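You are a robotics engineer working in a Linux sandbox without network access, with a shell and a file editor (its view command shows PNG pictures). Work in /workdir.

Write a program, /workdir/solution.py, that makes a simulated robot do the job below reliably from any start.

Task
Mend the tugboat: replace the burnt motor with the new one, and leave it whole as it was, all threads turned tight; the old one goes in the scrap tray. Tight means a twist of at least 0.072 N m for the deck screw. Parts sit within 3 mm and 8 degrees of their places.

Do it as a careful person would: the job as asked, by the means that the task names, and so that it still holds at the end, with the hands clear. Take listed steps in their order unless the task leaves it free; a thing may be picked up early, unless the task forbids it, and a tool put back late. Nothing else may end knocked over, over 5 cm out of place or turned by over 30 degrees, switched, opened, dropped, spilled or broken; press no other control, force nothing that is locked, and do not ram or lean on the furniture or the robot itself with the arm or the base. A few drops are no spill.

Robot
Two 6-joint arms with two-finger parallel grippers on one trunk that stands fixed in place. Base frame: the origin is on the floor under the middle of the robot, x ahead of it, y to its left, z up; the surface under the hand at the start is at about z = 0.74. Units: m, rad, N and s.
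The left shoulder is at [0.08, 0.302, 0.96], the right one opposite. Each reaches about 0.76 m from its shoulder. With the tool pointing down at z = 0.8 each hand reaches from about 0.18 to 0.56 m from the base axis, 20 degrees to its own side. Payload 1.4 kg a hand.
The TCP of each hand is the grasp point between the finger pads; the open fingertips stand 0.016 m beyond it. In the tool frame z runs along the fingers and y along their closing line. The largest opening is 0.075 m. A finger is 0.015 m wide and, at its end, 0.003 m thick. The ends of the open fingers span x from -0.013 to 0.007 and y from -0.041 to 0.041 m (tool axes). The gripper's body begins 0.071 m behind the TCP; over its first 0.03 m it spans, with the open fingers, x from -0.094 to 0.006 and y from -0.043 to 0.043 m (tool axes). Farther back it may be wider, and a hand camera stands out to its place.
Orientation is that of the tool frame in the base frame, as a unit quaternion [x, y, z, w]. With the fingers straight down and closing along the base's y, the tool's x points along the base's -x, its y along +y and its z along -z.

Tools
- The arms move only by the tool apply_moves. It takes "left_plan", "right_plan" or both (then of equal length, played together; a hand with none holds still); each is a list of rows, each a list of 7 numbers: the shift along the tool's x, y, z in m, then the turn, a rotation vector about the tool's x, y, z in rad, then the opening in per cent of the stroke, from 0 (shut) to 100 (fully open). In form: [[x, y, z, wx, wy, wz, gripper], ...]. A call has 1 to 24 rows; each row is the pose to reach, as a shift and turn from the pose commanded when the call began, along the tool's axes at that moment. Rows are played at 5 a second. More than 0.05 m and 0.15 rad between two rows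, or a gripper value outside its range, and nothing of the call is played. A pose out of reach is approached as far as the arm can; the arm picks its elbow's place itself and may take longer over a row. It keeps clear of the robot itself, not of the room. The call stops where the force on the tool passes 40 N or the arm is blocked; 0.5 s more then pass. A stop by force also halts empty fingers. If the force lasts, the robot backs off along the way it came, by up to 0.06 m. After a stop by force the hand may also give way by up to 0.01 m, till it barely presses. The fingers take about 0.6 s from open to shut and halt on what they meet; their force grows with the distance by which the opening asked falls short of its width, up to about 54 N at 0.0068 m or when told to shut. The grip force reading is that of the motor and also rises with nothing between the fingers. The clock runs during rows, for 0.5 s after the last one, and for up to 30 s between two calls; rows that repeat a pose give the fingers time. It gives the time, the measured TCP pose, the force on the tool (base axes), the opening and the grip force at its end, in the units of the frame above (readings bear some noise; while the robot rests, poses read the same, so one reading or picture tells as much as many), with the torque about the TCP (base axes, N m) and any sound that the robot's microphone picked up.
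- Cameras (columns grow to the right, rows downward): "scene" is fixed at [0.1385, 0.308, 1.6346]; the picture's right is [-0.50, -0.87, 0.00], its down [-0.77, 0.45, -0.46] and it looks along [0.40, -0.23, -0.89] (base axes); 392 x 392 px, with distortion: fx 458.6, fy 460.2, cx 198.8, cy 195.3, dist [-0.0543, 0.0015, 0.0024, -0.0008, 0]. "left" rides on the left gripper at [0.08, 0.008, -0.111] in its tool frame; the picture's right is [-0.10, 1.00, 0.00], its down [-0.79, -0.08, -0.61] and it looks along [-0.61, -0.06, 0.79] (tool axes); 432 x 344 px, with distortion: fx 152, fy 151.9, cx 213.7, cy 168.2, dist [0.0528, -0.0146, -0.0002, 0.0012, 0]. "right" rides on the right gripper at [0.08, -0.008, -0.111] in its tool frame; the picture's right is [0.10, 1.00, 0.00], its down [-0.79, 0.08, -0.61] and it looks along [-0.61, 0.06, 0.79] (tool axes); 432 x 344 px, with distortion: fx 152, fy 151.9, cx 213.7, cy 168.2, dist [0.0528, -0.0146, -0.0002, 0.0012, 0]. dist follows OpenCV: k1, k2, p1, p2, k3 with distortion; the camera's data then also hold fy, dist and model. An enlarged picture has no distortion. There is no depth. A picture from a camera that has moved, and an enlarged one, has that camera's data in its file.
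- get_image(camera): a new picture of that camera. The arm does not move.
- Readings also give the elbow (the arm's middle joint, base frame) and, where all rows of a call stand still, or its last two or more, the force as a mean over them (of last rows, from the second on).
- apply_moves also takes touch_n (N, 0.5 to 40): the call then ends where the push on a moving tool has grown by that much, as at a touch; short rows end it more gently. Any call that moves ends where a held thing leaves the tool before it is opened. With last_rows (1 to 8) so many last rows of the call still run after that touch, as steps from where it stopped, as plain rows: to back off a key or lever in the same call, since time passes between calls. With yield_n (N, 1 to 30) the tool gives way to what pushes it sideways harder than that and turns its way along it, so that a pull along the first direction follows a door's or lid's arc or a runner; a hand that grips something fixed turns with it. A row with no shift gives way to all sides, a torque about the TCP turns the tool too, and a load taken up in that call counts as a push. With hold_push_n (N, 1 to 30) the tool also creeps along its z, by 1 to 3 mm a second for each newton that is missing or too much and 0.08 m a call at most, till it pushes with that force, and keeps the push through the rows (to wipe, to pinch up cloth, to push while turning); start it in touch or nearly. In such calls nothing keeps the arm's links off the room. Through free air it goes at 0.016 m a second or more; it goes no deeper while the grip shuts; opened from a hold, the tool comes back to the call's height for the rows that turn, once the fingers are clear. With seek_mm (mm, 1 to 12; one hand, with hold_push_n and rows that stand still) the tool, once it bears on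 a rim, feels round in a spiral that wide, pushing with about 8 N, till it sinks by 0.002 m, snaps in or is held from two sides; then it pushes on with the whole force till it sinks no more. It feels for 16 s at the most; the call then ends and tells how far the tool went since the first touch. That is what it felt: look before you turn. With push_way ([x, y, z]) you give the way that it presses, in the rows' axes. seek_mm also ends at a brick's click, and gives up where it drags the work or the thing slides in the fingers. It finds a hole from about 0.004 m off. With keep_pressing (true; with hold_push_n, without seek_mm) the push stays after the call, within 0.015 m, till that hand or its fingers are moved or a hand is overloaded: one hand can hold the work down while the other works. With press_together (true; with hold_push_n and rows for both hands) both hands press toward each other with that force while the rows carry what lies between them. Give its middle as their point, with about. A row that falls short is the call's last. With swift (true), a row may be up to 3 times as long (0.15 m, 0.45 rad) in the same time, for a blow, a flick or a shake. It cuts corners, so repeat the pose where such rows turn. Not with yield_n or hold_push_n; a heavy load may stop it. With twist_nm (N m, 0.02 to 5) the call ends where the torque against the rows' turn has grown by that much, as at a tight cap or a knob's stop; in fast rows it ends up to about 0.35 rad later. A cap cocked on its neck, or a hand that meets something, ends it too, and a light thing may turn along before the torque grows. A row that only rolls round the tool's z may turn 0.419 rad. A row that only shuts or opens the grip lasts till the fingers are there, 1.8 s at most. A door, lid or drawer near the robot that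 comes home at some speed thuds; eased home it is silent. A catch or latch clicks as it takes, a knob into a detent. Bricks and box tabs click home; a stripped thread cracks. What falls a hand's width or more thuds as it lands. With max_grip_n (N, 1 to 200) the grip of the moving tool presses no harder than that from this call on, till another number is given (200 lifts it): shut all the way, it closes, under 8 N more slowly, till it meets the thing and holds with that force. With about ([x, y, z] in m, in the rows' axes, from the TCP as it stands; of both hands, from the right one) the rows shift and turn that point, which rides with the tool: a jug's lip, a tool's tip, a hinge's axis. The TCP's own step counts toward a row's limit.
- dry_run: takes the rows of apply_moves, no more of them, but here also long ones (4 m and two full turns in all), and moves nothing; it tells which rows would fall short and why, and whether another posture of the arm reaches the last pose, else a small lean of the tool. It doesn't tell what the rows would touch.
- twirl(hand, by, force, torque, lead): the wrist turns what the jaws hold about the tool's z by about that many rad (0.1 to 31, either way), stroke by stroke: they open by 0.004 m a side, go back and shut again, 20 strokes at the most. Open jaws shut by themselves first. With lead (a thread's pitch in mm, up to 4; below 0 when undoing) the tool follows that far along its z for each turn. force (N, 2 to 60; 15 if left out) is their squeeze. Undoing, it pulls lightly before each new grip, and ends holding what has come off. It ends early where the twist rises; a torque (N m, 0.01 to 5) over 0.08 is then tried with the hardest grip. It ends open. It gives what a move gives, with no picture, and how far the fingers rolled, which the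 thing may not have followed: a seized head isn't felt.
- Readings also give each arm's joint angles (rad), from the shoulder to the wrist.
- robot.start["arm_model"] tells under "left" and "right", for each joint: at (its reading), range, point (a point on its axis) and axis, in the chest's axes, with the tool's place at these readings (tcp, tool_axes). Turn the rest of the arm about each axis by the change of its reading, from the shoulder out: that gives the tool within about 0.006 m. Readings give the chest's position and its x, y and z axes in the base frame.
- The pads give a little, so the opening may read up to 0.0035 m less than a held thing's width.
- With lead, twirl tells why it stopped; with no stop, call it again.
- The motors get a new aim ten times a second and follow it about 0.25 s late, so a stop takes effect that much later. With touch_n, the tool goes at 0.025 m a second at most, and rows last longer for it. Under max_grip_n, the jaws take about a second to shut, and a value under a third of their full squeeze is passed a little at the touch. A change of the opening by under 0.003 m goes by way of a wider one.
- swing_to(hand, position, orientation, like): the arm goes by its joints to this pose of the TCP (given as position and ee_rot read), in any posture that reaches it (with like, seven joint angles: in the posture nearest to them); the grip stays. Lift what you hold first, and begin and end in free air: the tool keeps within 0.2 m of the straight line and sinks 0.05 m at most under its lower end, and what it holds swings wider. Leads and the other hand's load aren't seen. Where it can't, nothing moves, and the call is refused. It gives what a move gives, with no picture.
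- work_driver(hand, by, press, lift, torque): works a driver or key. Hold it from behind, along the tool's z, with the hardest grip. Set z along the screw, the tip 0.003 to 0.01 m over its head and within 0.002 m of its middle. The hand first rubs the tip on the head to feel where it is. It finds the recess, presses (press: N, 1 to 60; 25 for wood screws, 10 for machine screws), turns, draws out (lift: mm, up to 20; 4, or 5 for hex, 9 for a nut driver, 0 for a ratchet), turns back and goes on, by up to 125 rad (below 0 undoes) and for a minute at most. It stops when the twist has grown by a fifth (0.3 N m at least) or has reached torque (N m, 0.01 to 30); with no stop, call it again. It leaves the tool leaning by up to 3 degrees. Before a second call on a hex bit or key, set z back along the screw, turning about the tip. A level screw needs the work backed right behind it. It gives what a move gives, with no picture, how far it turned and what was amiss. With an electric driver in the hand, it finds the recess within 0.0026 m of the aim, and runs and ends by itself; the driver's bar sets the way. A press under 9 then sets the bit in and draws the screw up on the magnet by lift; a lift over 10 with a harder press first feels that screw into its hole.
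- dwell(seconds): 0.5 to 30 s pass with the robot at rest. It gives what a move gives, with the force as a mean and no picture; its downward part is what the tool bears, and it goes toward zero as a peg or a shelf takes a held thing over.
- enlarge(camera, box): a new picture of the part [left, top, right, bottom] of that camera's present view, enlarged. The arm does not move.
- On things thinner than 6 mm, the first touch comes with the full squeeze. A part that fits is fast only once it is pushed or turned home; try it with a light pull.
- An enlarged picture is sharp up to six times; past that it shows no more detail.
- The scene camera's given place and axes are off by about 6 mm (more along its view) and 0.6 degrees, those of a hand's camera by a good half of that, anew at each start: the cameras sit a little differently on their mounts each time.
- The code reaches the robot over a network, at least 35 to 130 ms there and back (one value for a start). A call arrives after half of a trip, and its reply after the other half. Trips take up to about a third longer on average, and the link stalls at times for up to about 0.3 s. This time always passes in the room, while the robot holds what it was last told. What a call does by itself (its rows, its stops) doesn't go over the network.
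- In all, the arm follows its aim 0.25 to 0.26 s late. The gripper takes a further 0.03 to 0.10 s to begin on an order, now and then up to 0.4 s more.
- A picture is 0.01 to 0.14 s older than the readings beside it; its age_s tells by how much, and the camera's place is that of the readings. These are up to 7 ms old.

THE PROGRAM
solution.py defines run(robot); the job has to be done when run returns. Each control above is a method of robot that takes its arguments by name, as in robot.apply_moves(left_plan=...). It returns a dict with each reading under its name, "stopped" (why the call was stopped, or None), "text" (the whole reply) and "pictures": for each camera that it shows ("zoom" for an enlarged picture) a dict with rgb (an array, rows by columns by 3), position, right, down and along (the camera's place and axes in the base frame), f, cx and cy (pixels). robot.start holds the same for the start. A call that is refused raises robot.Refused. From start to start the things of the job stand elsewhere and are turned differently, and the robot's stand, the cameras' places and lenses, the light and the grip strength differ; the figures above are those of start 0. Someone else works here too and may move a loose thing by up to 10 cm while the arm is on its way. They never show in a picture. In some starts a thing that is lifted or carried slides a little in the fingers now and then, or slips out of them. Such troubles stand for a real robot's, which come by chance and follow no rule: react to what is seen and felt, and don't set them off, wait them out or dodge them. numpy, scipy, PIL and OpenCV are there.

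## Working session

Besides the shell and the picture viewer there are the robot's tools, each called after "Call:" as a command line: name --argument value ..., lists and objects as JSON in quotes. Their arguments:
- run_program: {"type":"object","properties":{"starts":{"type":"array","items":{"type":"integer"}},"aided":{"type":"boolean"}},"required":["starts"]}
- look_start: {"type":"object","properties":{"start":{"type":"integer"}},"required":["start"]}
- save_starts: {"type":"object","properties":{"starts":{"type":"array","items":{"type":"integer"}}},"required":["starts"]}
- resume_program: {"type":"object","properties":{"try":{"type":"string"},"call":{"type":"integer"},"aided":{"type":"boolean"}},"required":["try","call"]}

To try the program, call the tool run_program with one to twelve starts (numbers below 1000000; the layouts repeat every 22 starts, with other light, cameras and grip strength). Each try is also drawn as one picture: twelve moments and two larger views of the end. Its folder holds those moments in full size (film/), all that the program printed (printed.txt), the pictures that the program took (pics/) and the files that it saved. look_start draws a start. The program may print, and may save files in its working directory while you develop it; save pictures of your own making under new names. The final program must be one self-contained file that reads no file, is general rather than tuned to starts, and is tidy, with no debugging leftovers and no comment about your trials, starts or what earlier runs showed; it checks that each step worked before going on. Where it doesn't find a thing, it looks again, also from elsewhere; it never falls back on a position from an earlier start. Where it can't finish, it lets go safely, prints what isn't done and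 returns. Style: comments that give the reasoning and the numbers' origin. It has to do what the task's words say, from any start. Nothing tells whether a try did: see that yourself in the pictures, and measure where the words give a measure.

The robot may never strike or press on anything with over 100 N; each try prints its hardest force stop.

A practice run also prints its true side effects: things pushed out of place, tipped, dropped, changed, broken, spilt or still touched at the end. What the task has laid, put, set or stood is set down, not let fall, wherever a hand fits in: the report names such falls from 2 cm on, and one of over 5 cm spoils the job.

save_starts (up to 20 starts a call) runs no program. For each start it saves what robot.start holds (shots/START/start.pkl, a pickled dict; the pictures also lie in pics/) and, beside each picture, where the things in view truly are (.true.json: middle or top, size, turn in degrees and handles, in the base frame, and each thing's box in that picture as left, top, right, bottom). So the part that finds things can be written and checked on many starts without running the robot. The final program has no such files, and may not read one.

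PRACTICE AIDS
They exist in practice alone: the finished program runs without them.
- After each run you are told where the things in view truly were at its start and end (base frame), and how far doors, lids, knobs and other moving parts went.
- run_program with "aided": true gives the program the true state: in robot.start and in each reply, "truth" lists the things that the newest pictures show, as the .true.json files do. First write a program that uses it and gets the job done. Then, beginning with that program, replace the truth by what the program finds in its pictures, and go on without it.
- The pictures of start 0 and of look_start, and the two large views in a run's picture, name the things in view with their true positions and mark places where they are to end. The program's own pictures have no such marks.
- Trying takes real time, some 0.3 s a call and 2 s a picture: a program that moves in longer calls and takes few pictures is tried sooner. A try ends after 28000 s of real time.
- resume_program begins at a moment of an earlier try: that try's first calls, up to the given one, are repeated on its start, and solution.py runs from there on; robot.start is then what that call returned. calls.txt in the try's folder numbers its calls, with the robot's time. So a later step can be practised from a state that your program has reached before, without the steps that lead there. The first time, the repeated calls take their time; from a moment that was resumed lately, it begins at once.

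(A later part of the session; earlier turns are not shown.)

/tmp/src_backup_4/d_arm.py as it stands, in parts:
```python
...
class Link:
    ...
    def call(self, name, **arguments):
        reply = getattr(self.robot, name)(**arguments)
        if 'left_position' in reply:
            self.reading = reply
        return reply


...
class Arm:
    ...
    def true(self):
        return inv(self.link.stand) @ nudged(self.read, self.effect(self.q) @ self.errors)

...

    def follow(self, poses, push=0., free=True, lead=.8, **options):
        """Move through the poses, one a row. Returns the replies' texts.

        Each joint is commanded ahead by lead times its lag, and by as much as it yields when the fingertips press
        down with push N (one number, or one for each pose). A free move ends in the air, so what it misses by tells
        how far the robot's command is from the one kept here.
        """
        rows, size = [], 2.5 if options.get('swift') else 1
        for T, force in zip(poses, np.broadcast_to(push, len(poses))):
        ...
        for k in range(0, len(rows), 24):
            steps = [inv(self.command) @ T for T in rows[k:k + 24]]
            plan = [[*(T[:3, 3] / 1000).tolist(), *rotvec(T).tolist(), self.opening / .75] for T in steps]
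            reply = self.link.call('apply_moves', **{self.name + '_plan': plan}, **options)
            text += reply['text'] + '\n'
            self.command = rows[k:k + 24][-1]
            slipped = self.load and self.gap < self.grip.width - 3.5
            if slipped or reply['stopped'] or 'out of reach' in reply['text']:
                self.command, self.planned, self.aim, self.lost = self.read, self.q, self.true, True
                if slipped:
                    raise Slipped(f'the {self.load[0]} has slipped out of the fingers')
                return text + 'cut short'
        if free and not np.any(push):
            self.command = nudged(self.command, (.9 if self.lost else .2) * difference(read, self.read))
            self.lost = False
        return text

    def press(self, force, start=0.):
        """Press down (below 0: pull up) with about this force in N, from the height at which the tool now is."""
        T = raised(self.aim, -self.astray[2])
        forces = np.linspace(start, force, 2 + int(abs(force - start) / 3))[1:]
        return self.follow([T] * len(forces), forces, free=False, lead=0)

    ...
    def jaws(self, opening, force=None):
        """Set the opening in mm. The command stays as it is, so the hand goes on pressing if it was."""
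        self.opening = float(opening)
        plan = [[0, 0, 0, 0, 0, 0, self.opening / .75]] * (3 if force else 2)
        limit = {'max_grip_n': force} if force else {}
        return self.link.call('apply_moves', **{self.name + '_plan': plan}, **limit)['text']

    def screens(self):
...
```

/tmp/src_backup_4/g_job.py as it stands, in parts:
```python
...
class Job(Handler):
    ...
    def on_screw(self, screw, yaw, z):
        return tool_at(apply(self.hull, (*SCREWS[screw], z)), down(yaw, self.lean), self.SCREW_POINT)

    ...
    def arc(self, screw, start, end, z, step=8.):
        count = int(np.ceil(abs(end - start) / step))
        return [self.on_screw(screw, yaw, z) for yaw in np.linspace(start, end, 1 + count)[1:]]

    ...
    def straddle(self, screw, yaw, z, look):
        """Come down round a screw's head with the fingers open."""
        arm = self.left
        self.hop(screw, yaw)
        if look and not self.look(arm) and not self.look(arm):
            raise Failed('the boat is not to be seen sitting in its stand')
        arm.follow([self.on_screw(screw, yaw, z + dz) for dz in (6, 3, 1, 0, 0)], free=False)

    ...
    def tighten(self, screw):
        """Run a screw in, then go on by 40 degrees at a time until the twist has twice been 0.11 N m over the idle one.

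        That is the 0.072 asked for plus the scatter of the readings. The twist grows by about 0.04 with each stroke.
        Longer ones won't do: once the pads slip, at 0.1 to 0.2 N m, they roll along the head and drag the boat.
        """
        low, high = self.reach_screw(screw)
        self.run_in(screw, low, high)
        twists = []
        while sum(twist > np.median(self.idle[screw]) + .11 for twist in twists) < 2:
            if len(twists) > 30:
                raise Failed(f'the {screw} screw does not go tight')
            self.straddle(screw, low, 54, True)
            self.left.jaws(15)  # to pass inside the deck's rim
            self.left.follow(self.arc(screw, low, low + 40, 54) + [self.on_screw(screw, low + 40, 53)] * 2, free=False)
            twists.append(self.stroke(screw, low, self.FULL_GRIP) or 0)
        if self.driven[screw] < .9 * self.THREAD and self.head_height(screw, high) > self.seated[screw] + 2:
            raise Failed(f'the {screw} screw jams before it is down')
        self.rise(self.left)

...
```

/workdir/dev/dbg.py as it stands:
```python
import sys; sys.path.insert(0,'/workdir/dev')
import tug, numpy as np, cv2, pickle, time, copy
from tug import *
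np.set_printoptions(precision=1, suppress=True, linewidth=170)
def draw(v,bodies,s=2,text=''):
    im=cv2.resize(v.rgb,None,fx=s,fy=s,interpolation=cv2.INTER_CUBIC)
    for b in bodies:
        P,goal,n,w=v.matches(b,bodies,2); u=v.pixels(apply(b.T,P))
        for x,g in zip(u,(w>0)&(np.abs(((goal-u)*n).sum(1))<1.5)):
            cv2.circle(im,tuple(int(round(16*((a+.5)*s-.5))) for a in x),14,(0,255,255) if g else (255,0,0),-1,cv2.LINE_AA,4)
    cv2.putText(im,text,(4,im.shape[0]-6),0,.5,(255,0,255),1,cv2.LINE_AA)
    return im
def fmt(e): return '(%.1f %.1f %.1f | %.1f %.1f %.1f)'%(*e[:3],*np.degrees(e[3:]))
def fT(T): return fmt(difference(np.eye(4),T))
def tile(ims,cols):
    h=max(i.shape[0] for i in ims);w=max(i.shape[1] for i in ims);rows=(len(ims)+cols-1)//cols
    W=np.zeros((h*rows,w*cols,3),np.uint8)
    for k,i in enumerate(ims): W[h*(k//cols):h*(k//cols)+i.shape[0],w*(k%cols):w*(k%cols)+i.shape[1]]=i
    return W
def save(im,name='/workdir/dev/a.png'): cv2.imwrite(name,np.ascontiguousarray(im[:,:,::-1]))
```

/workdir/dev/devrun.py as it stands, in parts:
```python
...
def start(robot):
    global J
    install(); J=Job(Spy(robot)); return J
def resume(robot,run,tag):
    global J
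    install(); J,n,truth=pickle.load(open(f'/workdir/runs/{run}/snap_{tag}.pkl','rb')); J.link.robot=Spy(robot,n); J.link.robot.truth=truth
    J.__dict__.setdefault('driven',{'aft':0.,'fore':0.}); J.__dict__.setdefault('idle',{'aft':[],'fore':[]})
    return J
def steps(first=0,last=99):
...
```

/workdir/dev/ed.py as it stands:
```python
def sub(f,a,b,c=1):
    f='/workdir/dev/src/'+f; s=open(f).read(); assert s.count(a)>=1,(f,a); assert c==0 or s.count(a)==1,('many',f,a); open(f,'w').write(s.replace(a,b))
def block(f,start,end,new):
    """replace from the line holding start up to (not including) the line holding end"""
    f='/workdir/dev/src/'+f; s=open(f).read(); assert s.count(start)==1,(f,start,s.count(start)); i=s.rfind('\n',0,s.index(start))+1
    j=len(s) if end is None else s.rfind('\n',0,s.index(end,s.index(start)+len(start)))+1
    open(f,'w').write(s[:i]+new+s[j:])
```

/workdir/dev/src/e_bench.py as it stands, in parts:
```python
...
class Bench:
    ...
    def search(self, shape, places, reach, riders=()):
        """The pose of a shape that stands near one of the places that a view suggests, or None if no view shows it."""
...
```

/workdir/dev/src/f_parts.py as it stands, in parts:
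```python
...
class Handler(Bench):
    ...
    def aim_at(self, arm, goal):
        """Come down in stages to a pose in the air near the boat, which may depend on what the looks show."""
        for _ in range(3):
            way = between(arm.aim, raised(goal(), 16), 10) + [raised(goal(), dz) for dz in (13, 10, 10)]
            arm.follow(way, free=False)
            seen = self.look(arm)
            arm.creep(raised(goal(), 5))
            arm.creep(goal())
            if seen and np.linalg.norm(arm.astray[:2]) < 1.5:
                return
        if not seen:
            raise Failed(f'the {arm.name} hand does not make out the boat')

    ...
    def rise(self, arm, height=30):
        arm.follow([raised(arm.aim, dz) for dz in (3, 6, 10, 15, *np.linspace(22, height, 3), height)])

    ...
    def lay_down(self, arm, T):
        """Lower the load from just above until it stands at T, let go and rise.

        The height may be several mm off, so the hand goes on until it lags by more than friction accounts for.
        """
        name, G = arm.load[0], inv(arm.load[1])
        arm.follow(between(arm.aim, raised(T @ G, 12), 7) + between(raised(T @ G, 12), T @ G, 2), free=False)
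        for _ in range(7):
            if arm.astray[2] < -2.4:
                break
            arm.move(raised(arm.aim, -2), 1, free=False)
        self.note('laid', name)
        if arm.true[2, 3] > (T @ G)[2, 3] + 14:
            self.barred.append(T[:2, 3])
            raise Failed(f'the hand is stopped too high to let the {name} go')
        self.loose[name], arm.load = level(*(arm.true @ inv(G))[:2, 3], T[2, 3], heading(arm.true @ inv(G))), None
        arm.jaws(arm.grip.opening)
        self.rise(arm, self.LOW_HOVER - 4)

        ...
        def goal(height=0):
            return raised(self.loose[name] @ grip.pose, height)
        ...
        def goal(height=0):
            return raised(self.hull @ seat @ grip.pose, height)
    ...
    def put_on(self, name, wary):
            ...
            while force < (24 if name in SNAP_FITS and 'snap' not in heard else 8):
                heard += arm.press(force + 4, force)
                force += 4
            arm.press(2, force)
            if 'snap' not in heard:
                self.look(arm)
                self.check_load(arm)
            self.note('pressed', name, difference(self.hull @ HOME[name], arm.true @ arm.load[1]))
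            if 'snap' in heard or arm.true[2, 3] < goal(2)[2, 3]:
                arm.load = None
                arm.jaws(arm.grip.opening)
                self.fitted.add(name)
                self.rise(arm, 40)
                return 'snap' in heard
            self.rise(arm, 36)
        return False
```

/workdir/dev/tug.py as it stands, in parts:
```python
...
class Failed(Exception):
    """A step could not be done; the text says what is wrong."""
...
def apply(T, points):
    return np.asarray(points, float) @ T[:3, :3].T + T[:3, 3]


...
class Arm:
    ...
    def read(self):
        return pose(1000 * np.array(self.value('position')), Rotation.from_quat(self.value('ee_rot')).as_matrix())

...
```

```bash
cd /workdir/dev; awk '/===== 10/{f=1} /===== 11/{f=0} f' ../runs/053_start39/log.txt | grep -v '      v' | tail -62 | cut -c1-190
```

```text
   T@496 deck screw [10. 71. 51.] yaw -98.0 tilt 0 [45. 56.]
   #498 jaws left tip [ 6.1 67.4 56.1] off (-3.2 -1.3 0.7 | -0.5 0.9 0.4) F [-9.4 -1.4  3.5] M [0.01, -0.02, 0.07] gap 19.8 ff 0.0
   #502 jaws left tip [10.2 74.3 56.5] off (-0.8 -0.1 2.4 | -0.2 -0.0 0.5) F [ 6.  -2.9  8.5] M [0.13, 0.24, -0.02] gap 7.8 ff 36.2
   #503 NOTE turned aft 149.13 0.1 left tip [ 6.5 66.  55.9] off (-3.3 -2.9 0.6 | -0.7 0.8 1.4) F [-8.8 -1.8  2.3] M [0.1, 0.02, 0.1] gap 7.8 ff 36.7
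   T@502 deck screw [ -8. -35.  54.] yaw 34.0 tilt 1 [49. 60.]
   T@502 deck screw [10. 71. 51.] yaw 113.0 tilt 1 [45. 56.]
   #504 jaws left tip [ 6.4 66.9 56. ] off (-3.3 -2.0 0.8 | -0.4 0.8 0.5) F [-8.5  0.6  3.1] M [-0.1, 0.0, 0.04] gap 19.8 ff 0.0
   #507 jaws left tip [10.9 74.9 56.6] off (-0.1 0.4 2.4 | 0.1 -0.0 0.6) F [-8.5  2.9  4.4] M [-0.02, -0.02, -0.05] gap 7.8 ff 35.9
   #508 NOTE turned aft 149.39 0.12 left tip [ 6.9 65.1 56.1] off (-2.9 -3.8 0.8 | -0.9 0.9 1.2) F [-8.8 -2.4  2.7] M [0.1, -0.02, 0.12] gap 7.8 ff 35.5
   T@507 deck screw [ -7. -35.  55.] yaw 34.0 tilt 1 [49. 60.]
   T@507 deck screw [10. 71. 50.] yaw -36.0 tilt 1 [45. 56.]
   #509 jaws left tip [ 6.  65.5 56.2] off (-3.7 -3.4 0.9 | -0.8 1.0 0.7) F [ 1.8 -1.4  4.1] M [-0.02, 0.03, 0.04] gap 19.8 ff 0.0
   #512 jaws left tip [10.5 75.  56.6] off (-0.5 0.6 2.5 | -0.1 0.3 0.6) F [-8.3  1.7  6.1] M [0.0, -0.03, -0.07] gap 7.8 ff 54.7
   #513 NOTE turned aft 148.55 0.1 left tip [ 6.8 65.4 56.1] off (-3.0 -3.5 0.8 | -0.7 1.0 2.0) F [-8.3 -1.5  2.2] M [0.05, 0.0, 0.1] gap 7.6 ff 55.1
   T@512 deck screw [ -7. -35.  55.] yaw 35.0 tilt 1 [50. 61.]
   T@512 deck screw [10. 71. 50.] yaw 175.0 tilt 1 [44. 56.]
   #514 jaws left tip [ 5.7 66.6 56.1] off (-3.9 -2.3 0.8 | -0.6 1.1 0.4) F [-9.4 -0.9  2.3] M [-0.03, -0.06, 0.05] gap 19.6 ff 0.0
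   #517 jaws left tip [10.6 74.8 56.3] off (-0.4 0.4 2.2 | -0.1 0.1 0.7) F [-8.5  1.4  5.6] M [-0.01, -0.05, -0.09] gap 7.6 ff 54.3
   #518 NOTE turned aft 148.22 0.16 left tip [ 6.5 65.3 55.7] off (-3.4 -3.6 0.4 | -0.7 1.1 2.5) F [-8.1 -1.6  4.9] M [0.08, 0.0, 0.16] gap 7.6 ff 54.9
   T@517 deck screw [ -7. -35.  55.] yaw 35.0 tilt 1 [50. 61.]
   T@517 deck screw [ 9. 71. 50.] yaw 26.0 tilt 1 [44. 55.]
   #519 jaws left tip [ 5.9 66.4 55.9] off (-3.7 -2.6 0.6 | -0.7 1.3 0.7) F [-8.9 -0.5  3.7] M [0.03, 0.0, 0.04] gap 19.6 ff 0.1
   #523 jaws left tip [10.9 75.  56.6] off (-0.5 1.0 2.5 | 0.0 0.3 0.8) F [-9.4  2.9  4.8] M [-0.07, 0.01, -0.07] gap 7.6 ff 55.0
   #524 ! stopped in row 8 (left hand): the torque grew by the amount asked; the commanded pose is now the measured one
   #524 NOTE turned aft 43.86 0 left tip [13.1 72.  57.4] off (0.0 0.0 0.0 | 0.0 0.0 0.0) F [-9.4  3.1 -0.5] M [0.01, -0.06, -0.1] gap 7.6 ff 54.9
   T@523 deck screw [ -6. -35.  54.] yaw 35.0 tilt 0 [48. 60.]
   T@523 deck screw [10. 71. 50.] yaw -18.0 tilt 0 [44. 55.]
   #525 jaws left tip [14.3 70.3 57.8] off (1.2 -1.6 0.4 | -0.4 -0.2 0.5) F [-2.6 -1.1  0.3] M [-0.04, -0.04, -0.01] gap 19.6 ff 0.1
   #529 jaws left tip [11.9 68.5 56.7] off (1.5 0.1 1.5 | 0.1 -0.2 -0.5) F [-5.   2.2  3.9] M [0.08, 0.02, 0.05] gap 14.6 ff 0.6
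   #531 jaws left tip [11.6 69.3 56.6] off (-0.5 0.2 2.5 | 0.4 -0.2 -1.6) F [-8.4  1.5  6. ] M [-0.03, -0.07, -0.07] gap 7.4 ff 54.9
   #532 NOTE turned aft 37.34 0.23 left tip [ 9.5 69.9 55.9] off (-0.9 1.4 0.7 | 0.3 0.4 1.0) F [-6.3  0.2  5.4] M [0.15, 0.12, 0.23] gap 7.4 ff 55.1
   T@531 deck screw [11. 69. 49.] yaw -54.0 tilt 0 [44. 55.]
   #533 jaws left tip [ 5.2 68.9 55.9] off (-4.9 0.4 0.7 | 0.2 1.0 -0.9) F [-4.5  0.1  6.4] M [0.03, 0.01, 0.1] gap 20.3 ff 0.0
   #537 jaws left tip [10.  66.5 56.6] off (-0.9 -0.5 1.3 | -0.2 0.2 -0.9) F [ 7.2 -0.6  7.2] M [0.08, 0.16, -0.05] gap 15.4 ff 0.0
   #539 jaws left tip [16.1 65.4 56.7] off (3.2 -2.2 2.4 | -0.4 -1.0 -1.5) F [-8.   0.6  3.7] M [-0.03, -0.03, -0.07] gap 0.0 ff 38.0
   #539 NOTE turned aft 0.0 0 left tip [16.1 65.4 56.7] off (3.2 -2.2 2.4 | -0.4 -1.0 -1.5) F [-8.   0.6  3.7] M [-0.03, -0.03, -0.07] gap 0.0 ff 38.0
   T@538 deck screw [ 8. 71. 49.] yaw -52.0 tilt 0 [44. 55.]
   #540 jaws left tip [15.5 64.8 56.7] off (2.6 -2.7 2.3 | -0.7 -0.9 -1.3) F [ 5.1 -1.2  7.6] M [0.02, 0.13, -0.03] gap 19.8 ff 0.1
   #544 jaws left tip [ 8.1 68.6 56.3] off (-1.2 0.3 1.2 | -0.1 -0.0 -0.9) F [ 7.5 -1.5  6.9] M [0.13, 0.21, 0.13] gap 15.0 ff 1.0
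   #546 jaws left tip [14.9 66.3 56.4] off (3.6 -2.5 2.1 | -0.5 -1.2 -1.5) F [-7.5  0.5  4.2] M [-0.05, -0.05, -0.03] gap 0.0 ff 42.5
   #546 NOTE turned aft 0.0 0 left tip [14.9 66.3 56.4] off (3.6 -2.5 2.1 | -0.5 -1.2 -1.5) F [-7.5  0.5  4.2] M [-0.05, -0.05, -0.03] gap 0.0 ff 42.5
   T@545 deck screw [ 7. 71. 49.] yaw -51.0 tilt 0 [44. 55.]
   #547 jaws left tip [14.1 64.9 56.5] off (2.8 -3.8 2.3 | -0.7 -0.8 -1.5) F [-7.5  1.2  3.9] M [-0.04, -0.04, -0.05] gap 19.9 ff 0.1
   #551 jaws left tip [ 8.3 68.4 56.9] off (-0.5 0.0 1.7 | -0.1 0.3 -0.1) F [-8.7  0.6  4.4] M [0.06, -0.01, 0.06] gap 14.8 ff 0.0
   #553 jaws left tip [12.9 68.1 57. ] off (2.2 -1.0 2.8 | -0.2 -0.8 -1.4) F [-8.4  2.3  4.5] M [-0.03, -0.05, -0.03] gap 7.4 ff 55.0
   #554 NOTE turned aft 38.44 0.06 left tip [10.1 66.1 56.4] off (1.1 -2.2 1.0 | -0.6 -0.3 0.2) F [-8.5  0.4  4.6] M [0.11, 0.0, 0.06] gap 6.7 ff 54.9
   T@553 deck screw [11. 71. 49.] yaw -74.0 tilt 0 [44. 55.]
   #555 jaws left tip [ 8.2 66.5 56.1] off (-0.4 -1.7 0.8 | -0.7 0.3 -1.5) F [-6.2 -1.3  4.2] M [0.04, 0.01, 0.07] gap 20.5 ff 0.4
   #559 jaws left tip [10.7 66.4 56.8] off (0.1 -1.6 1.7 | -0.3 -0.1 -1.2) F [-9.4  2.3  3.3] M [-0.02, -0.01, -0.08] gap 14.4 ff 0.1
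   #561 jaws left tip [12.  70.8 56.6] off (-0.4 1.9 2.5 | 0.6 -0.0 -0.8) F [ 1.9 -0.6  6.4] M [0.14, 0.17, 0.04] gap 7.2 ff 54.5
   #562 NOTE turned aft 37.13 0.33 left tip [10.  70.8 55.9] off (-0.7 2.5 0.7 | 0.6 0.6 2.1) F [-6.5  0.   4.9] M [0.18, 0.02, 0.33] gap 7.2 ff 54.7
   T@561 deck screw [11. 71. 49.] yaw -107.0 tilt 0 [44. 55.]
   #563 jaws left tip [ 6.1 69.2 56.2] off (-4.3 1.0 0.9 | 0.3 0.8 -0.6) F [4.2 0.  8. ] M [0.12, 0.1, 0.12] gap 20.3 ff 0.0
SNAP 10 at call 564 pics 127 clock 1022.9
   T@563 boat deck [-1.  1. 65.] yaw -92.0 tilt 0 [44. 86.]
   T@563 wheelhouse [-95.  36.  16.] yaw -90.0 tilt 0 [ 0. 33.]
   T@563 scrap tray [  63. -290.   12.] yaw -60.0 tilt 0 [ 0. 25.]
   T@563 new motor [ 1. 34. 32.] yaw 89.0 tilt 0 [24. 39.]
   T@563 tugboat hull [ 0.  1. 35.] yaw -92.0 tilt 0 [ 8. 63.]
   T@563 deck screw [11. 71. 49.] yaw -109.0 tilt 0 [44. 55.]
   T@446 motor clip [-1. 30. 33.] yaw -89.0 tilt 0 [24. 42.]
   T@456 burnt motor [  57. -285.   12.] yaw 137.0 tilt 0 [ 4. 19.]
```

```bash
cd /workdir/dev; awk '/===== 7/{f=1} /===== 8/{f=0} f' ../runs/053_start43/log.txt | grep -E 'NOTE|T@.*new motor|^#' | cut -c1-170 | head -70
```

```text
#338 fetch new motor
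#338 .pick_up new motor left Grip(yaw 90 pitch -0 skew 0)
#338 ..travel left (-86.4 28.9 55.0 | 88.2 -156.9 -0.0) 32
#348 ..check_load left
   #349 NOTE load new motor 0.76 (1.4 0.1 -0.7 | -0.4 1.3 -0.2) left tip [-84.7  29.5  34.8] off (0.7 0.1 0.5 | 0.4 -0.1 0.3) F [ 1.   0.2 -3.8] M [-0.07, -0.06, -0.02] g
   T@348 new motor [-85.  30.  40.] yaw 59.0 tilt 0 [32. 48.]
#349 put_on new motor True
#349 .travel left (-0.1 32.7 87.8 | -126.4 126.2 1.2)
#351 .check_load left
   #352 NOTE load new motor 0.7 (1.4 0.1 -0.8 | -0.6 1.0 -0.3) left tip [ 0.9 34.1 74.4] off (0.8 0.4 1.9 | 0.0 0.0 -0.1) F [-4.5 -0.6  1.1] M [-0.03, 0.04, -0.09] gap 18
   T@351 new motor [ 2. 34. 78.] yaw 90.0 tilt 1 [70. 86.]
   #358 NOTE down new motor left tip [-1.  31.5 27.1] off (-0.7 -1.4 0.0 | -0.2 0.1 0.2) F [-8.7  2.5  4.7] M [0.04, 0.06, -0.07] gap 18.9 ff 22.0
#362 .check_load left
   #363 NOTE load new motor 0.5 (0.6 -0.2 -0.2 | 0.8 1.0 0.2) left tip [-1.  32.6 27.7] off (-0.9 -0.6 1.3 | -0.1 0.3 0.2) F [-8.2  2.3  1.1] M [-0.08, -0.03, -0.03] gap 
   T@362 new motor [-1. 33. 32.] yaw 90.0 tilt 0 [24. 39.]
   #363 NOTE pressed new motor (-0.3 0.5 -0.0 | 0.0 -1.2 -0.2) left tip [-1.  32.6 27.7] off (-0.9 -0.6 1.3 | -0.1 0.3 0.2) F [-8.2  2.3  1.1] M [-0.08, -0.03, -0.03] gap
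   T@362 new motor [-1. 33. 32.] yaw 90.0 tilt 0 [24. 39.]
#365 inspect new motor
   #367 NOTE seat new motor (-0.6 -1.1 3.4 | 2.0 -0.8 -0.1) left tip [-0.3 32.6 65.5] off (-0.3 -0.7 -0.7 | -0.2 0.2 0.2) F [ 1.9 -0.7 -3.6] M [-0.02, -0.06, -0.01] gap 3
   T@366 new motor [-1. 33. 32.] yaw 90.0 tilt 0 [24. 39.]
#367 take_off new motor
#367 .travel left (-1.6 29.3 96.4 | -125.8 126.0 1.2) 32
#376 .release_boat
#376 .check_load left
   #377 NOTE load new motor 0.77 (-0.0 0.0 1.1 | -0.1 3.1 1.5) left tip [-1.4 29.3 69. ] off (0.0 -0.6 0.2 | 0.3 -0.1 0.3) F [ 0.8 -0.4 -3.7] M [-0.08, -0.05, 0.0] gap 19
   T@376 new motor [-1. 33. 70.] yaw 89.0 tilt 1 [62. 78.]
#378 fetch new motor
#378 put_on new motor True
#378 .travel left (-0.6 28.8 89.2 | -127.0 123.8 3.5)
#380 .check_load left
   #381 NOTE load new motor 0.79 (-0.0 -0.0 1.2 | -0.1 3.1 1.3) left tip [-0.2 29.9 75.4] off (-0.1 -0.0 1.5 | -0.0 -0.1 0.2) F [-2.5  0.7  1.8] M [-0.06, -0.05, -0.05] g
   T@380 new motor [ 0. 34. 77.] yaw 91.0 tilt 1 [69. 85.]
   #391 NOTE down new motor left tip [ 0.2 28.9 29.9] off (0.8 -1.0 1.0 | 0.3 -0.0 -0.4) F [-2.2  1.   3.6] M [-0.02, 0.07, -0.02] gap 18.9 ff 22.5
#395 .check_load left
   #396 NOTE load new motor 0.63 (-0.1 0.0 0.7 | -0.4 2.0 0.7) left tip [ 0.4 29.4 30.9] off (1.2 -0.1 1.3 | 0.1 0.2 -0.1) F [-1.8 -0.2  0.8] M [-0.03, -0.04, 0.01] gap 1
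   T@395 new motor [ 0. 33. 33.] yaw 90.0 tilt 2 [25. 41.]
   #396 NOTE pressed new motor (0.4 -0.3 2.5 | 1.3 0.5 0.6) left tip [ 0.4 29.4 30.9] off (1.2 -0.1 1.3 | 0.1 0.2 -0.1) F [-1.8 -0.2  0.8] M [-0.03, -0.04, 0.01] gap 18.9
   T@395 new motor [ 0. 33. 33.] yaw 90.0 tilt 2 [25. 41.]
#398 .check_load left
   #399 NOTE load new motor 0.8 (-0.0 -0.0 1.1 | -0.1 2.8 0.8) left tip [ 1.2 30.1 65.3] off (1.8 0.7 -0.0 | 0.3 0.1 -0.1) F [ 0.8 -0.3 -4.2] M [-0.03, -0.04, 0.01] gap 1
   T@398 new motor [ 1. 34. 67.] yaw 91.0 tilt 2 [59. 75.]
   #405 NOTE down new motor left tip [ 0.1 29.8 29.8] off (-0.4 -0.3 1.1 | 0.1 -0.1 -0.2) F [-1.3  0.   4.4] M [0.04, 0.04, 0.06] gap 18.9 ff 22.1
#409 .check_load left
   #410 NOTE load new motor 0.57 (-0.6 0.0 0.5 | -0.4 -0.3 0.5) left tip [-0.3 29.2 30.1] off (-0.5 -1.1 1.9 | 0.1 0.1 -0.3) F [4.  0.2 3.7] M [0.04, 0.03, -0.02] gap 18.
   T@409 new motor [ 0. 33. 32.] yaw 90.0 tilt 1 [24. 40.]
   #410 NOTE pressed new motor (-0.7 -0.1 2.0 | 3.2 0.4 -0.1) left tip [-0.3 29.2 30.1] off (-0.5 -1.1 1.9 | 0.1 0.1 -0.3) F [4.  0.2 3.7] M [0.04, 0.03, -0.02] gap 18.9 
   T@409 new motor [ 0. 33. 32.] yaw 90.0 tilt 1 [24. 40.]
#411 park left
#411 .travel left (-92.4 20.1 55.8 | -1.0 179.9 -0.9)
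#412 .check_load left
   #413 NOTE load new motor 0.89 (-0.2 -0.1 1.5 | -0.2 3.9 0.6) left tip [-93.8  18.8  40.1] off (-1.4 -1.1 -0.2 | -0.1 -0.1 0.1) F [-2.8  1.7  3. ] M [0.06, 0.04, 0.07] 
   T@412 new motor [-90.  20.  42.] yaw 0.0 tilt 3 [34. 51.]
#416 .lay_down left (-94.0 20.0 7.5 | 0.0 0.0 -90.0)
   #419 NOTE laid new motor left tip [-93.3  21.2   4.4] off (-1.5 1.0 3.0 | 0.2 -0.1 0.3) F [ 2.7 -0.4  9. ] M [-0.02, 0.17, -0.01] gap 18.9 ff 22.3
#421 fetch new motor
#421 .pick_up new motor left Grip(yaw 90 pitch -0 skew 0)
#421 ..travel left (-92.0 21.1 55.0 | 0.4 -180.0 -0.0) 32
#431 ..check_load left
   #432 NOTE load new motor 0.82 (-0.2 0.2 -1.0 | -0.7 1.3 0.4) left tip [-91.8  22.2  33.6] off (0.5 0.9 -1.0 | 0.1 0.2 0.2) F [ 1.2 -1.2 -4.1] M [0.08, -0.06, 0.04] gap
   T@431 new motor [-89.  22.  39.] yaw 1.0 tilt 0 [32. 47.]
#432 put_on new motor False
#432 .travel left (0.4 29.6 86.0 | -126.2 126.5 0.8)
#434 .check_load left
   #435 NOTE load new motor 0.74 (-0.1 0.1 -1.2 | 0.0 0.7 0.1) left tip [ 1.8 28.8 73.1] off (1.1 0.1 2.4 | -0.0 -0.4 -0.1) F [-0.8 -0.5  2.7] M [-0.05, 0.06, -0.02] gap 
   T@434 new motor [ 2. 32. 78.] yaw 89.0 tilt 2 [70. 86.]
   #441 NOTE down new motor left tip [ 0.6 30.6 29.5] off (-0.5 -0.2 4.2 | 0.0 -0.1 -0.5) F [-6.8  1.4  8.4] M [0.17, 0.06, 0.08] gap 18.9 ff 23.3
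#445 .check_load left
   #446 NOTE load new motor 0.68 (0.0 0.1 -1.5 | -0.2 0.9 0.1) left tip [ 2.1 32.3 30.5] off (0.8 0.2 2.0 | 0.2 0.1 -0.4) F [ 8.  -1.   3.6] M [0.1, 0.08, -0.05] gap 18.9
   T@445 new motor [ 2. 35. 36.] yaw 89.0 tilt 1 [28. 44.]
   #446 NOTE pressed new motor (1.0 1.9 5.5 | 0.1 0.3 -0.5) left tip [ 2.1 32.3 30.5] off (0.8 0.2 2.0 | 0.2 0.1 -0.4) F [ 8.  -1.   3.6] M [0.1, 0.08, -0.05] gap 18.9 ff
```

```bash
cd /workdir/dev; python3 - <<'EOF'
from ed import *
block('g_job.py',"            self.straddle(screw, low, 54, True)","            twists.append(",'''            self.straddle(screw, low, 53, True)
            deck = apply(arm.true, self.SCREW_POINT)[2]  # fingertips that drag on it shift the boat
            arm.follow([self.on_screw(screw, low, deck + 1)] * 2, free=False)
            arm.jaws(15)  # to pass inside the deck's rim
            arm.follow(self.arc(screw, low, low + 40, deck + 1) + [self.on_screw(screw, low + 40, deck - 1)] * 2,
                       free=False)
''')
sub('g_job.py','''        twists = []
''','''        arm, twists = self.left, []
''')
sub('g_job.py','''jams before it is down')
        self.rise(self.left)''','''jams before it is down')
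        self.rise(arm)''')
sub('f_parts.py','''            raise Failed(f'the hand is stopped too high to let the {name} go')
''','''            raise Failed(f'the hand is stopped too high to let the {name} go')
        arm.press(2)
''')
sub('f_parts.py',"arm.true[2, 3] < goal(2)[2, 3]","arm.true[2, 3] < goal(2.7)[2, 3]")
sub('d_arm.py','''                self.command, self.planned, self.aim, self.lost = self.read, self.q, self.true, True
''','''                self.halt()
''')
sub('d_arm.py','''    def follow(self, poses,''','''    def halt(self):
        """After a stop the robot's command is the pose that it has got to."""
        self.command, self.planned, self.aim, self.lost = self.read, self.q, self.true, True

    def follow(self, poses,''')
sub('d_arm.py','''        return self.link.call('apply_moves', **{self.name + '_plan': plan}, **limit)['text']
''','''        for _ in range(3):
            if not self.link.call('apply_moves', **{self.name + '_plan': plan}, **limit)['stopped']:
                break
            self.halt()
''')
EOF
./build.sh; grep -n 'jaws(' src/* | grep -E "in |= " ; grep -H 'NOTE load' ../runs/053_*/log.txt | python3 -c "
import sys,re,numpy as np
for l in sys.stdin:
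    m=re.search(r'start(\d+).*#(\d+) NOTE load ([a-z ]+) ([\d.]+) \((.*?)\)',l); x=np.array([float(a) for a in re.findall(r'-?\d+\.?\d*',m[5])])
    if np.linalg.norm(x[:3])>2.5 or np.linalg.norm(x[3:])>4 or float(m[4])<.45: print(m[1],m[2],m[3],m[4],m[5])"; grep -h -c 'LOC.*False' ../runs/053_*/log.txt | tr '\n' ' '; grep -H 'LOC.*False' ../runs/053_*/log.txt | grep -v -E 'start4[01]' | cut -c9-170
```

```text
34 56 wheelhouse 0.87 -1.4 0.1 -0.6 | -0.3 -4.7 -0.2
34 59 wheelhouse 0.88 -1.2 -0.0 -0.8 | -0.1 -4.7 -0.1
42 349 new motor 0.44 -0.6 -0.4 0.0 | -1.8 -0.4 -1.2
43 708 wheelhouse 0.97 2.3 -0.1 8.4 | -0.1 9.7 0.1
43 711 wheelhouse 0.93 2.3 -0.1 8.4 | 0.1 9.9 0.1
43 713 wheelhouse 0.98 2.3 -0.1 8.3 | -0.0 9.8 0.0
0 0 0 0 0 0 34 40 1 0 0 0 053_start42/log.txt:   LOC new motor False (153.9 -39.9 7.5 | 0.0 0.0 107.8) T@318 [152. -40.   8.] yaw -252.0 tilt 0 unsure 2.0 elbow 1.00
```

```bash
cd /workdir; grep -h -E 'SNAP (6|9) ' runs/053_start{39,40,41}/log.txt; cat > solution.py <<'EOF'
import sys; sys.path.insert(0,'/workdir/dev')
import devrun as D
from dbg import *
def run(robot):
    p=robot.start['clock']
    import re
    for s in (39,40,41):
        for m in re.finditer(r'SNAP (\d+) at call (\d+) pics \d+ clock ([\d.]+)',open(f'/workdir/runs/053_start{s}/log.txt').read()):
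            if abs(float(m[3])-p)<.06:
                k=int(m[1]); J=D.resume(robot,f'053_start{s}',k); D.steps(k+1,k+2 if k==9 else k+1); return
    print('no snap',p)
EOF
```

```text
SNAP 6 at call 334 pics 76 clock 607.8
SNAP 9 at call 453 pics 117 clock 759.8
SNAP 6 at call 331 pics 88 clock 621.6
SNAP 6 at call 317 pics 71 clock 597.1
```

Call:
resume_program --try "053_start40" --call 331 --aided true

```text
start 40: the program ran to its end; ended at 723 s after 81 calls; force stops 0; side effects: none; picture: runs/054_start40/film.png
truly, at the start (base frame, m): tugboat hull middle [0.515, 0.176, 0.775], turned -90.0 degrees; new motor middle [0.661, 0.073, 0.748], turned 143.0 degrees; boat deck middle [0.515, 0.176, 0.805], turned -90.0 degrees; wheelhouse middle [0.515, 0.154, 0.808], turned -90.0 degrees; scrap tray top [0.607, -0.08, 0.744], turned -55.0 degrees; cross screwdriver middle [0.392, 0.003, 0.755], turned -72.0 degrees; scrap tray middle [0.607, -0.08, 0.752], turned -55.0 degrees; screw tray middle [0.625, 0.38, 0.746], turned -90.0 degrees
truly, at the end (base frame, m): tugboat hull middle [0.514, 0.175, 0.775], turned -90.0 degrees; new motor middle [0.514, 0.209, 0.772], turned 89.0 degrees; boat deck middle [0.437, 0.371, 0.761], turned -91.0 degrees; blue cell middle [0.53, 0.157, 0.769], turned -90.0 degrees; motor clip middle [0.42, 0.132, 0.749], turned -89.0 degrees; wheelhouse middle [0.42, 0.213, 0.756], turned -91.0 degrees; burnt motor middle [0.599, -0.075, 0.752], turned 144.0 degrees; scrap tray top [0.607, -0.08, 0.744], turned -55.0 degrees; screw tray middle [0.625, 0.38, 0.746], turned -90.0 degrees; cross screwdriver middle [0.392, 0.003, 0.755], turned -72.0 degrees; tugboat leaflet middle [0.807,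 0.251, 0.873], turned -92.0 degrees; scrap tray middle [0.607, -0.08, 0.752], turned -55.0 degrees
```

Call:
resume_program --try "053_start41" --call 317 --aided true

```text
start 41: the program ran to its end; ended at 726 s after 99 calls; force stops 0; side effects: none; picture: runs/055_start41/film.png
truly, at the start (base frame, m): tugboat hull middle [0.465, 0.176, 0.775], turned -90.0 degrees; new motor middle [0.633, 0.1, 0.748], turned 91.0 degrees; boat deck middle [0.465, 0.176, 0.805], turned -90.0 degrees; wheelhouse middle [0.465, 0.154, 0.808], turned -90.0 degrees; scrap tray top [0.591, -0.119, 0.744], turned -88.0 degrees; cross screwdriver middle [0.421, -0.117, 0.755], turned -80.0 degrees; screw tray middle [0.575, 0.38, 0.746], turned -90.0 degrees; scrap tray middle [0.591, -0.119, 0.752], turned -88.0 degrees
truly, at the end (base frame, m): tugboat hull middle [0.465, 0.175, 0.775], turned -90.0 degrees; new motor middle [0.464, 0.208, 0.772], turned 90.0 degrees; boat deck middle [0.564, 0.211, 0.761], turned -91.0 degrees; blue cell middle [0.481, 0.157, 0.769], turned -90.0 degrees; motor clip middle [0.387, 0.291, 0.749], turned -90.0 degrees; wheelhouse middle [0.371, 0.211, 0.756], turned -90.0 degrees; burnt motor middle [0.592, -0.122, 0.752], turned -39.0 degrees; scrap tray top [0.591, -0.119, 0.744], turned -88.0 degrees; screw tray middle [0.575, 0.38, 0.746], turned -90.0 degrees; tugboat leaflet middle [0.781, 0.189, 0.873], turned -94.0 degrees; cross screwdriver middle [0.421, -0.117, 0.755], turned -80.0 degrees; scrap tray middle [0.591, -0.119, 0.752], turned -88.0 degrees
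```

Call:
resume_program --try "053_start39" --call 453 --aided true

```text
start 39: the program ran to its end; ended at 761 s after 0 calls; force stops 0; side effects: none; picture: runs/056_start39/film.png
truly, at the start (base frame, m): tugboat hull middle [0.515, 0.126, 0.775], turned -90.0 degrees; new motor middle [0.642, 0.23, 0.748], turned -7.0 degrees; boat deck middle [0.515, 0.126, 0.805], turned -90.0 degrees; wheelhouse middle [0.515, 0.104, 0.808], turned -90.0 degrees; scrap tray top [0.578, -0.164, 0.744], turned -60.0 degrees; cross screwdriver middle [0.443, -0.229, 0.755], turned -103.0 degrees; screw tray middle [0.625, 0.33, 0.746], turned -90.0 degrees; scrap tray middle [0.578, -0.164, 0.752], turned -60.0 degrees
truly, at the end (base frame, m): tugboat hull middle [0.514, 0.126, 0.775], turned -90.0 degrees; new motor middle [0.514, 0.16, 0.772], turned 90.0 degrees; boat deck middle [0.515, 0.126, 0.805], turned -90.0 degrees; deck screw middle [0.523, 0.196, 0.793], turned 18.0 degrees; deck screw middle [0.508, 0.09, 0.793], turned 35.0 degrees; wheelhouse middle [0.42, 0.162, 0.756], turned -90.0 degrees; burnt motor middle [0.572, -0.159, 0.752], turned 137.0 degrees; scrap tray top [0.578, -0.164, 0.744], turned -60.0 degrees; screw tray middle [0.625, 0.33, 0.746], turned -90.0 degrees; cross screwdriver middle [0.443, -0.229, 0.755], turned -103.0 degrees; scrap tray middle [0.578, -0.164, 0.752], turned -60.0 degrees; tugboat leaflet middle [0.871, 0.088, 0.873], turned -88.0 degrees
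no snap 760.5
```

```bash
cd /workdir; sed -i 's/<.06/<3/' solution.py; for r in 054_start40 055_start41; do grep -E 'LOC|FOUND|NOTE|pick_up' runs/$r/log.txt | cut -c1-150; done
```

```text
#331 .pick_up new motor left Grip(yaw -90 pitch 50 skew 46) False
   LOC new motor False (148.2 -105.9 7.5 | 0.0 0.0 52.5) T@333 [ 146. -103.    8.] yaw 53.0 tilt 0 unsure 3.0 elbow 0.92
   FOUND new motor (147.7 -105.0 7.5 | 0.0 0.0 52.8) T@354 [ 146. -103.    8.] yaw 53.0 tilt 0
#355 .pick_up new motor left Grip(yaw -90 pitch 50 skew 46) True
   LOC new motor True (148.6 -102.3 9.8 | 0.0 0.0 53.6) T@357 [ 146. -103.    8.] yaw 53.0 tilt 0 unsure 1.8 elbow 0.92
   LOC new motor True (149.5 -104.9 10.8 | 0.0 0.0 53.0) T@360 [ 146. -103.    8.] yaw 53.0 tilt 0 unsure 2.0 elbow 0.94
   #366 NOTE load new motor 0.44 (-1.4 0.2 -1.0 | -3.0 0.4 -1.5) left tip [ 150.1 -105.5   40.5] off (-0.3 0.3 -1.3 | -0.1 0.2 -0.3) F [-2.1  0.3 -2.9
   #369 NOTE load new motor 0.74 (-1.3 1.0 -1.1 | 0.2 0.2 1.1) left tip [ 16.8 166.3  40.4] off (-1.0 2.0 -1.2 | 0.6 0.3 0.3) F [-7.1 -3.5  2.5] M [0.
   #374 NOTE laid new motor left tip [ 16.8 161.8   6.6] off (-0.4 -1.7 2.7 | -0.5 0.0 -0.0) F [-1.5  4.1  7.5] M [0.07, -0.01, -0.04] gap 18.7 ff 22.
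#377 .pick_up new motor left Grip(yaw -90 pitch 10 skew 0) False
   LOC new motor False (15.7 166.6 7.5 | 0.0 0.0 30.0) T@379 [ 20. 158.   8.] yaw 34.0 tilt 0 unsure 0.9 elbow 1.13
   FOUND new motor (20.7 156.2 7.5 | 0.0 0.0 33.8) T@382 [ 20. 158.   8.] yaw 34.0 tilt 0
#383 .pick_up new motor left Grip(yaw -90 pitch 20 skew 0) True
   LOC new motor True (21.1 156.0 7.0 | 0.0 0.0 33.8) T@385 [ 20. 158.   8.] yaw 34.0 tilt 0 unsure 0.8 elbow 1.27
   LOC new motor True (21.5 155.9 6.8 | 0.0 0.0 33.4) T@388 [ 20. 158.   8.] yaw 34.0 tilt 0 unsure 1.0 elbow 1.29
   #394 NOTE load new motor 0.74 (-0.2 -0.0 -1.1 | -0.2 0.7 0.9) left tip [ 23.2 154.3  37.2] off (1.3 -1.0 1.1 | 0.1 -0.1 -0.3) F [ 0.   0.5 -4.1] M 
   #397 NOTE load new motor 0.74 (-0.3 -0.1 -1.1 | 0.3 0.3 0.1) left tip [ 0.1 28.  73.8] off (0.2 -1.3 0.8 | -0.1 -0.1 -0.1) F [-9.8  0.1  1.4] M [0.
   #403 NOTE down new motor left tip [-1.2 27.7 27.9] off (-0.2 -0.5 0.2 | 0.0 -0.3 -0.5) F [ 0.3 -0.4  4.6] M [0.06, 0.07, 0.03] gap 18.9 ff 22.2
   #408 NOTE load new motor 0.78 (-0.3 -0.1 -1.0 | 0.4 0.5 0.0) left tip [-0.7 28.4 28.2] off (-0.0 -0.5 1.1 | 0.0 -0.3 -0.2) F [ 7.8 -0.2  3.7] M [0.
   #408 NOTE pressed new motor (0.3 0.1 0.5 | 0.2 -0.2 -0.2) left tip [-0.7 28.4 28.2] off (-0.0 -0.5 1.1 | 0.0 -0.3 -0.2) F [ 7.8 -0.2  3.7] M [0.04,
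   #412 NOTE seat new motor (0.1 0.0 0.4 | 1.2 0.3 -0.4) left tip [-0.6 29.1 67.4] off (0.0 -0.6 0.2 | 0.3 -0.0 -0.4) F [-0.2 -0.2 -4.1] M [-0.08, -0.
#317 .pick_up new motor left Grip(yaw -90 pitch 40 skew 46) False
   LOC new motor False (168.8 -78.5 7.5 | 0.0 0.0 0.9) T@319 [ 187. -136.    8.] yaw 6.0 tilt 0 unsure 2.0 elbow 1.10
   FOUND new motor (190.0 -137.0 7.5 | 0.0 0.0 5.1) T@362 [ 187. -136.    8.] yaw 6.0 tilt 0
#363 .pick_up new motor left Grip(yaw -0 pitch 53 skew 0) True
   LOC new motor True (188.7 -139.6 13.0 | 0.0 0.0 7.4) T@367 [ 187. -136.    8.] yaw 6.0 tilt 0 unsure 2.1 elbow 1.07
   LOC new motor True (188.5 -140.2 12.7 | 0.0 0.0 7.7) T@370 [ 187. -136.    8.] yaw 6.0 tilt 0 unsure 2.2 elbow 1.04
   #376 NOTE load new motor 0.34 (-8.9 -0.3 0.1 | 0.3 -28.7 0.3) left tip [ 187.4 -137.2   40.3] off (-0.8 1.0 -3.6 | 0.4 0.1 0.6) F [ 2.7 -0.7 -4.7] 
   #379 NOTE load new motor 0.43 (-5.0 0.3 1.6 | 0.1 -1.4 -1.1) left tip [-22.2 154.6  38.5] off (-1.7 0.5 -1.5 | -0.1 0.5 -0.0) F [-1.6  0.1  2.4] M 
   #384 NOTE laid new motor left tip [-12.5 155.9   7.3] off (4.2 2.1 3.5 | 0.2 -0.9 0.1) F [-4.8 -0.3  7.4] M [-0.06, 0.06, -0.05] gap 36.5 ff 10.2
#387 .pick_up new motor left Grip(yaw 90 pitch -0 skew 0) False
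   LOC new motor True (-17.2 155.1 7.3 | 0.0 0.0 -1.9) T@389 [-17. 156.   8.] yaw -2.0 tilt 0 unsure 0.8 elbow 1.69
   LOC new motor True (-16.8 154.6 7.7 | 0.0 0.0 -2.2) T@392 [-17. 156.   8.] yaw -2.0 tilt 0 unsure 0.9 elbow 1.73
   #398 NOTE load new motor 0.82 (-0.4 -0.0 -0.7 | 0.0 0.8 0.1) left tip [-16.4 154.1  36.4] off (0.5 0.1 0.7 | 0.2 0.2 -0.4) F [ 0.9  0.7 -3.7] M [-0
   #401 NOTE load new motor 0.8 (-0.3 0.0 -0.8 | -0.2 0.9 -0.1) left tip [ 3.  31.3 73.9] off (2.2 0.1 1.8 | 0.2 -0.7 -0.0) F [-1.4  1.2  2.5] M [-0.0
   #407 NOTE down new motor left tip [-1.  29.4 27.7] off (-0.9 -1.3 0.8 | 0.1 0.1 -0.2) F [1.7 1.7 5.9] M [-0.02, -0.01, -0.02] gap 19.1 ff 23.3
   #412 NOTE load new motor 0.75 (-0.4 -0.0 -0.9 | 0.3 1.6 0.2) left tip [-0.9 29.6 27.6] off (-0.9 -1.9 0.8 | 0.0 0.3 -0.2) F [ 0.5 -0.2  2.5] M [0.0
   #412 NOTE pressed new motor (-0.7 -0.5 0.8 | -0.6 -0.2 -0.5) left tip [-0.9 29.6 27.6] off (-0.9 -1.9 0.8 | 0.0 0.3 -0.2) F [ 0.5 -0.2  2.5] M [0.0
   #416 NOTE seat new motor (-0.1 -0.4 0.3 | -1.4 0.2 -0.5) left tip [-0.4 30.2 67.2] off (-0.2 -0.8 0.8 | 0.1 0.0 -0.1) F [ 1.2  0.3 -3.9] M [-0.03, 
```

Call:
resume_program --try "053_start39" --call 453 --aided true

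```text
start 39: the program ran to its end; ended at 1239 s after 196 calls; force stops 0; side effects: none; picture: runs/057_start39/film.png
truly, at the start (base frame, m): tugboat hull middle [0.515, 0.126, 0.775], turned -90.0 degrees; new motor middle [0.642, 0.23, 0.748], turned -7.0 degrees; boat deck middle [0.515, 0.126, 0.805], turned -90.0 degrees; wheelhouse middle [0.515, 0.104, 0.808], turned -90.0 degrees; scrap tray top [0.578, -0.164, 0.744], turned -60.0 degrees; cross screwdriver middle [0.443, -0.229, 0.755], turned -103.0 degrees; screw tray middle [0.625, 0.33, 0.746], turned -90.0 degrees; scrap tray middle [0.578, -0.164, 0.752], turned -60.0 degrees
truly, at the end (base frame, m): tugboat hull middle [0.516, 0.126, 0.775], turned -90.0 degrees; boat deck middle [0.516, 0.126, 0.805], turned -88.0 degrees; deck screw middle [0.524, 0.196, 0.789], turned -60.0 degrees; deck screw middle [0.51, 0.09, 0.789], turned -48.0 degrees; wheelhouse middle [0.42, 0.162, 0.756], turned -90.0 degrees; burnt motor middle [0.572, -0.159, 0.752], turned 137.0 degrees; scrap tray top [0.578, -0.164, 0.744], turned -60.0 degrees; scrap tray middle [0.578, -0.164, 0.752], turned -60.0 degrees; screw tray middle [0.625, 0.33, 0.746], turned -90.0 degrees; cross screwdriver middle [0.443, -0.229, 0.755], turned -103.0 degrees; tugboat leaflet middle [0.871, 0.088, 0.873], turned -88.0 degrees
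```

```bash
cd /workdir/dev; cat tw.py | head -30; python3 tw.py 057 2>&1 | cut -c1-260; grep 'NOTE turned' ../runs/057_start39/log.txt | cut -c1-150 | awk 'NR>11 && NR<20 || NR>28'
```

```text
import sys,re,glob
N=int(sys.argv[2]) if len(sys.argv)>2 else 8
for d in sorted(glob.glob(f'/workdir/runs/{sys.argv[1]}_start*'),key=lambda s:int(s.split('start')[1])):
    L=open(d+'/log.txt').read().split('\n'); step=0; R={}
    for i,l in enumerate(L):
        if l.startswith('====='): step=int(l.split()[1])
        m=re.search(r'NOTE turned (\w+) ([\d.]+) (-?[\d.]+)',l)
        if m and step in(10,11):
            for x in L[i+1:i+3]:
                k=re.search(r'T@\d+ deck screw \[(.*?)\] yaw (-?\d+)',x)
                if k and (float(k[1].split()[1])>20)==(m[1]=='aft'): R.setdefault(m[1],[]).append((int(k[2]),float(m[3]),float(m[2]),'S' if 'stopped' in L[i-1] else ''))
    for s,r in R.items():
        print(d.split('start')[1],s,len(r),' '.join(f'[{(a[0]-b[0]+30)%360-30}/{b[2]:.0f}{b[3]} {b[1]}]' for a,b in list(zip(r,r[1:]))[-N:]))
39 aft 17 [149/148 0.1] [149/148 0.14] [150/149 0.14] [150/149 0.18] [40/41S 0.0] [16/37 0.27] [7/38 0.22] [19/38 0.25]
39 fore 15 [148/150 0.1] [148/149 0.13] [149/149 0.08] [149/150 0.11] [147/149 0.1] [62/62S 0.0] [23/38 0.23] [21/38 0.26]
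   #518 NOTE turned aft 149.2 0.14 left tip [ 8.2 65.4 55.8] off (-3.1 -3.3 0.5 | -0.6 0.9 1.5) F [-8.7 -2.4  2.7] M [0.09, -0.01, 0.14] gap 7.8 ff 55
   #524 NOTE turned aft 149.23 0.18 left tip [ 7.8 65.9 56.1] off (-3.6 -2.3 0.9 | -0.7 0.8 1.7) F [-8.7 -0.7  2.7] M [0.06, -0.05, 0.18] gap 7.8 ff 5
   #529 NOTE turned aft 40.89 0 left tip [11.3 71.4 57.3] off (0.0 0.0 0.0 | 0.0 0.0 0.0) F [-10.8   2.3   0.5] M [0.04, -0.07, -0.18] gap 7.8 ff 54.8
   #538 NOTE turned aft 37.4 0.27 left tip [ 9.4 69.3 56.6] off (-0.1 0.6 -0.7 | 0.2 0.1 1.4) F [-8.1  0.2  1.8] M [0.03, 0.0, 0.27] gap 7.4 ff 55.0
   #547 NOTE turned aft 38.27 0.22 left tip [ 9.8 67.5 56.2] off (-0.1 0.1 -0.4 | 0.2 -0.1 0.4) F [-9.9 -0.4  3.4] M [0.09, -0.03, 0.22] gap 7.8 ff 54
   #556 NOTE turned aft 37.62 0.25 left tip [ 9.8 66.1 56.5] off (-0.4 -0.4 -0.1 | 0.2 -0.0 1.6) F [-8.7  0.2  1.8] M [0.0, 0.03, 0.25] gap 7.4 ff 55.
   #566 NOTE turned fore 148.32 0.13 left tip [-10.1 -37.6  55.6] off (-2.5 0.8 -1.3 | 0.1 0.8 1.5) F [-8.7  0.3  3.1] M [0.15, -0.06, 0.13] gap 7.8 f
   #571 NOTE turned fore 148.32 0.1 left tip [-10.  -37.2  55.8] off (-2.5 1.1 -1.2 | 0.5 0.7 1.9) F [-8.8  1.4  1.5] M [0.11, 0.02, 0.1] gap 8.0 ff 3
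   #623 NOTE turned fore 148.54 0.1 left tip [ -8.5 -39.7  55.3] off (-4.1 -2.0 -0.3 | -0.3 0.8 2.1) F [-10.1   0.5   2.3] M [0.12, 0.04, 0.1] gap 7.6
   #629 NOTE turned fore 62.3 0 left tip [ -3.4 -36.6  56.2] off (0.0 0.0 0.0 | 0.0 0.0 0.0) F [-0.4  1.   0.4] M [0.09, 0.05, -0.15] gap 7.8 ff 54.8
   #638 NOTE turned fore 37.56 0.23 left tip [ -7.5 -39.8  56. ] off (-2.9 -0.5 -0.6 | -0.2 1.1 1.0) F [-9.3  1.6  4.2] M [0.15, 0.01, 0.23] gap 7.4 f
   #647 NOTE turned fore 37.91 0.26 left tip [ -7.8 -37.6  55.9] off (-3.3 1.7 -0.5 | 0.4 1.0 0.8) F [-9.6  3.1  1.5] M [0.1, -0.02, 0.26] gap 7.8 ff 
```

```bash
cd /workdir/runs; grep -H -E 'inspect (clip|wheelhouse)' 0{49,53}_*/log.txt; echo snaps; for d in 053_*; do echo -n "$(grep -c 'heard.*snap' $d/log.txt)/$(grep -c 'heard.*pop' $d/log.txt) "; done; echo; grep -h 'heard' 0{49,53}_*/log.txt | sed 's/.*! //' | sort | uniq -c; grep -H -E 'NOTE pressed (clip|wheel)' 0{49,53}_*/log.txt | awk '{print $1,$5,$6,$7,$8}' | awk '$5>1.2||$5<-1.2' | cut -c1-100
```

```text
049_start29/log.txt:#879 inspect wheelhouse
049_start33/log.txt:#695 inspect wheelhouse
snaps
2/2 2/2 2/2 2/2 2/2 2/2 0/2 0/2 2/2 2/2 2/2 2/2 
     48 heard: pop
     42 heard: snap
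049_start29/log.txt: wheelhouse (-1.7 8.0 -6.0
049_start32/log.txt: wheelhouse (-0.5 -0.8 1.3
053_start44/log.txt: clip (0.4 0.9 2.0
```

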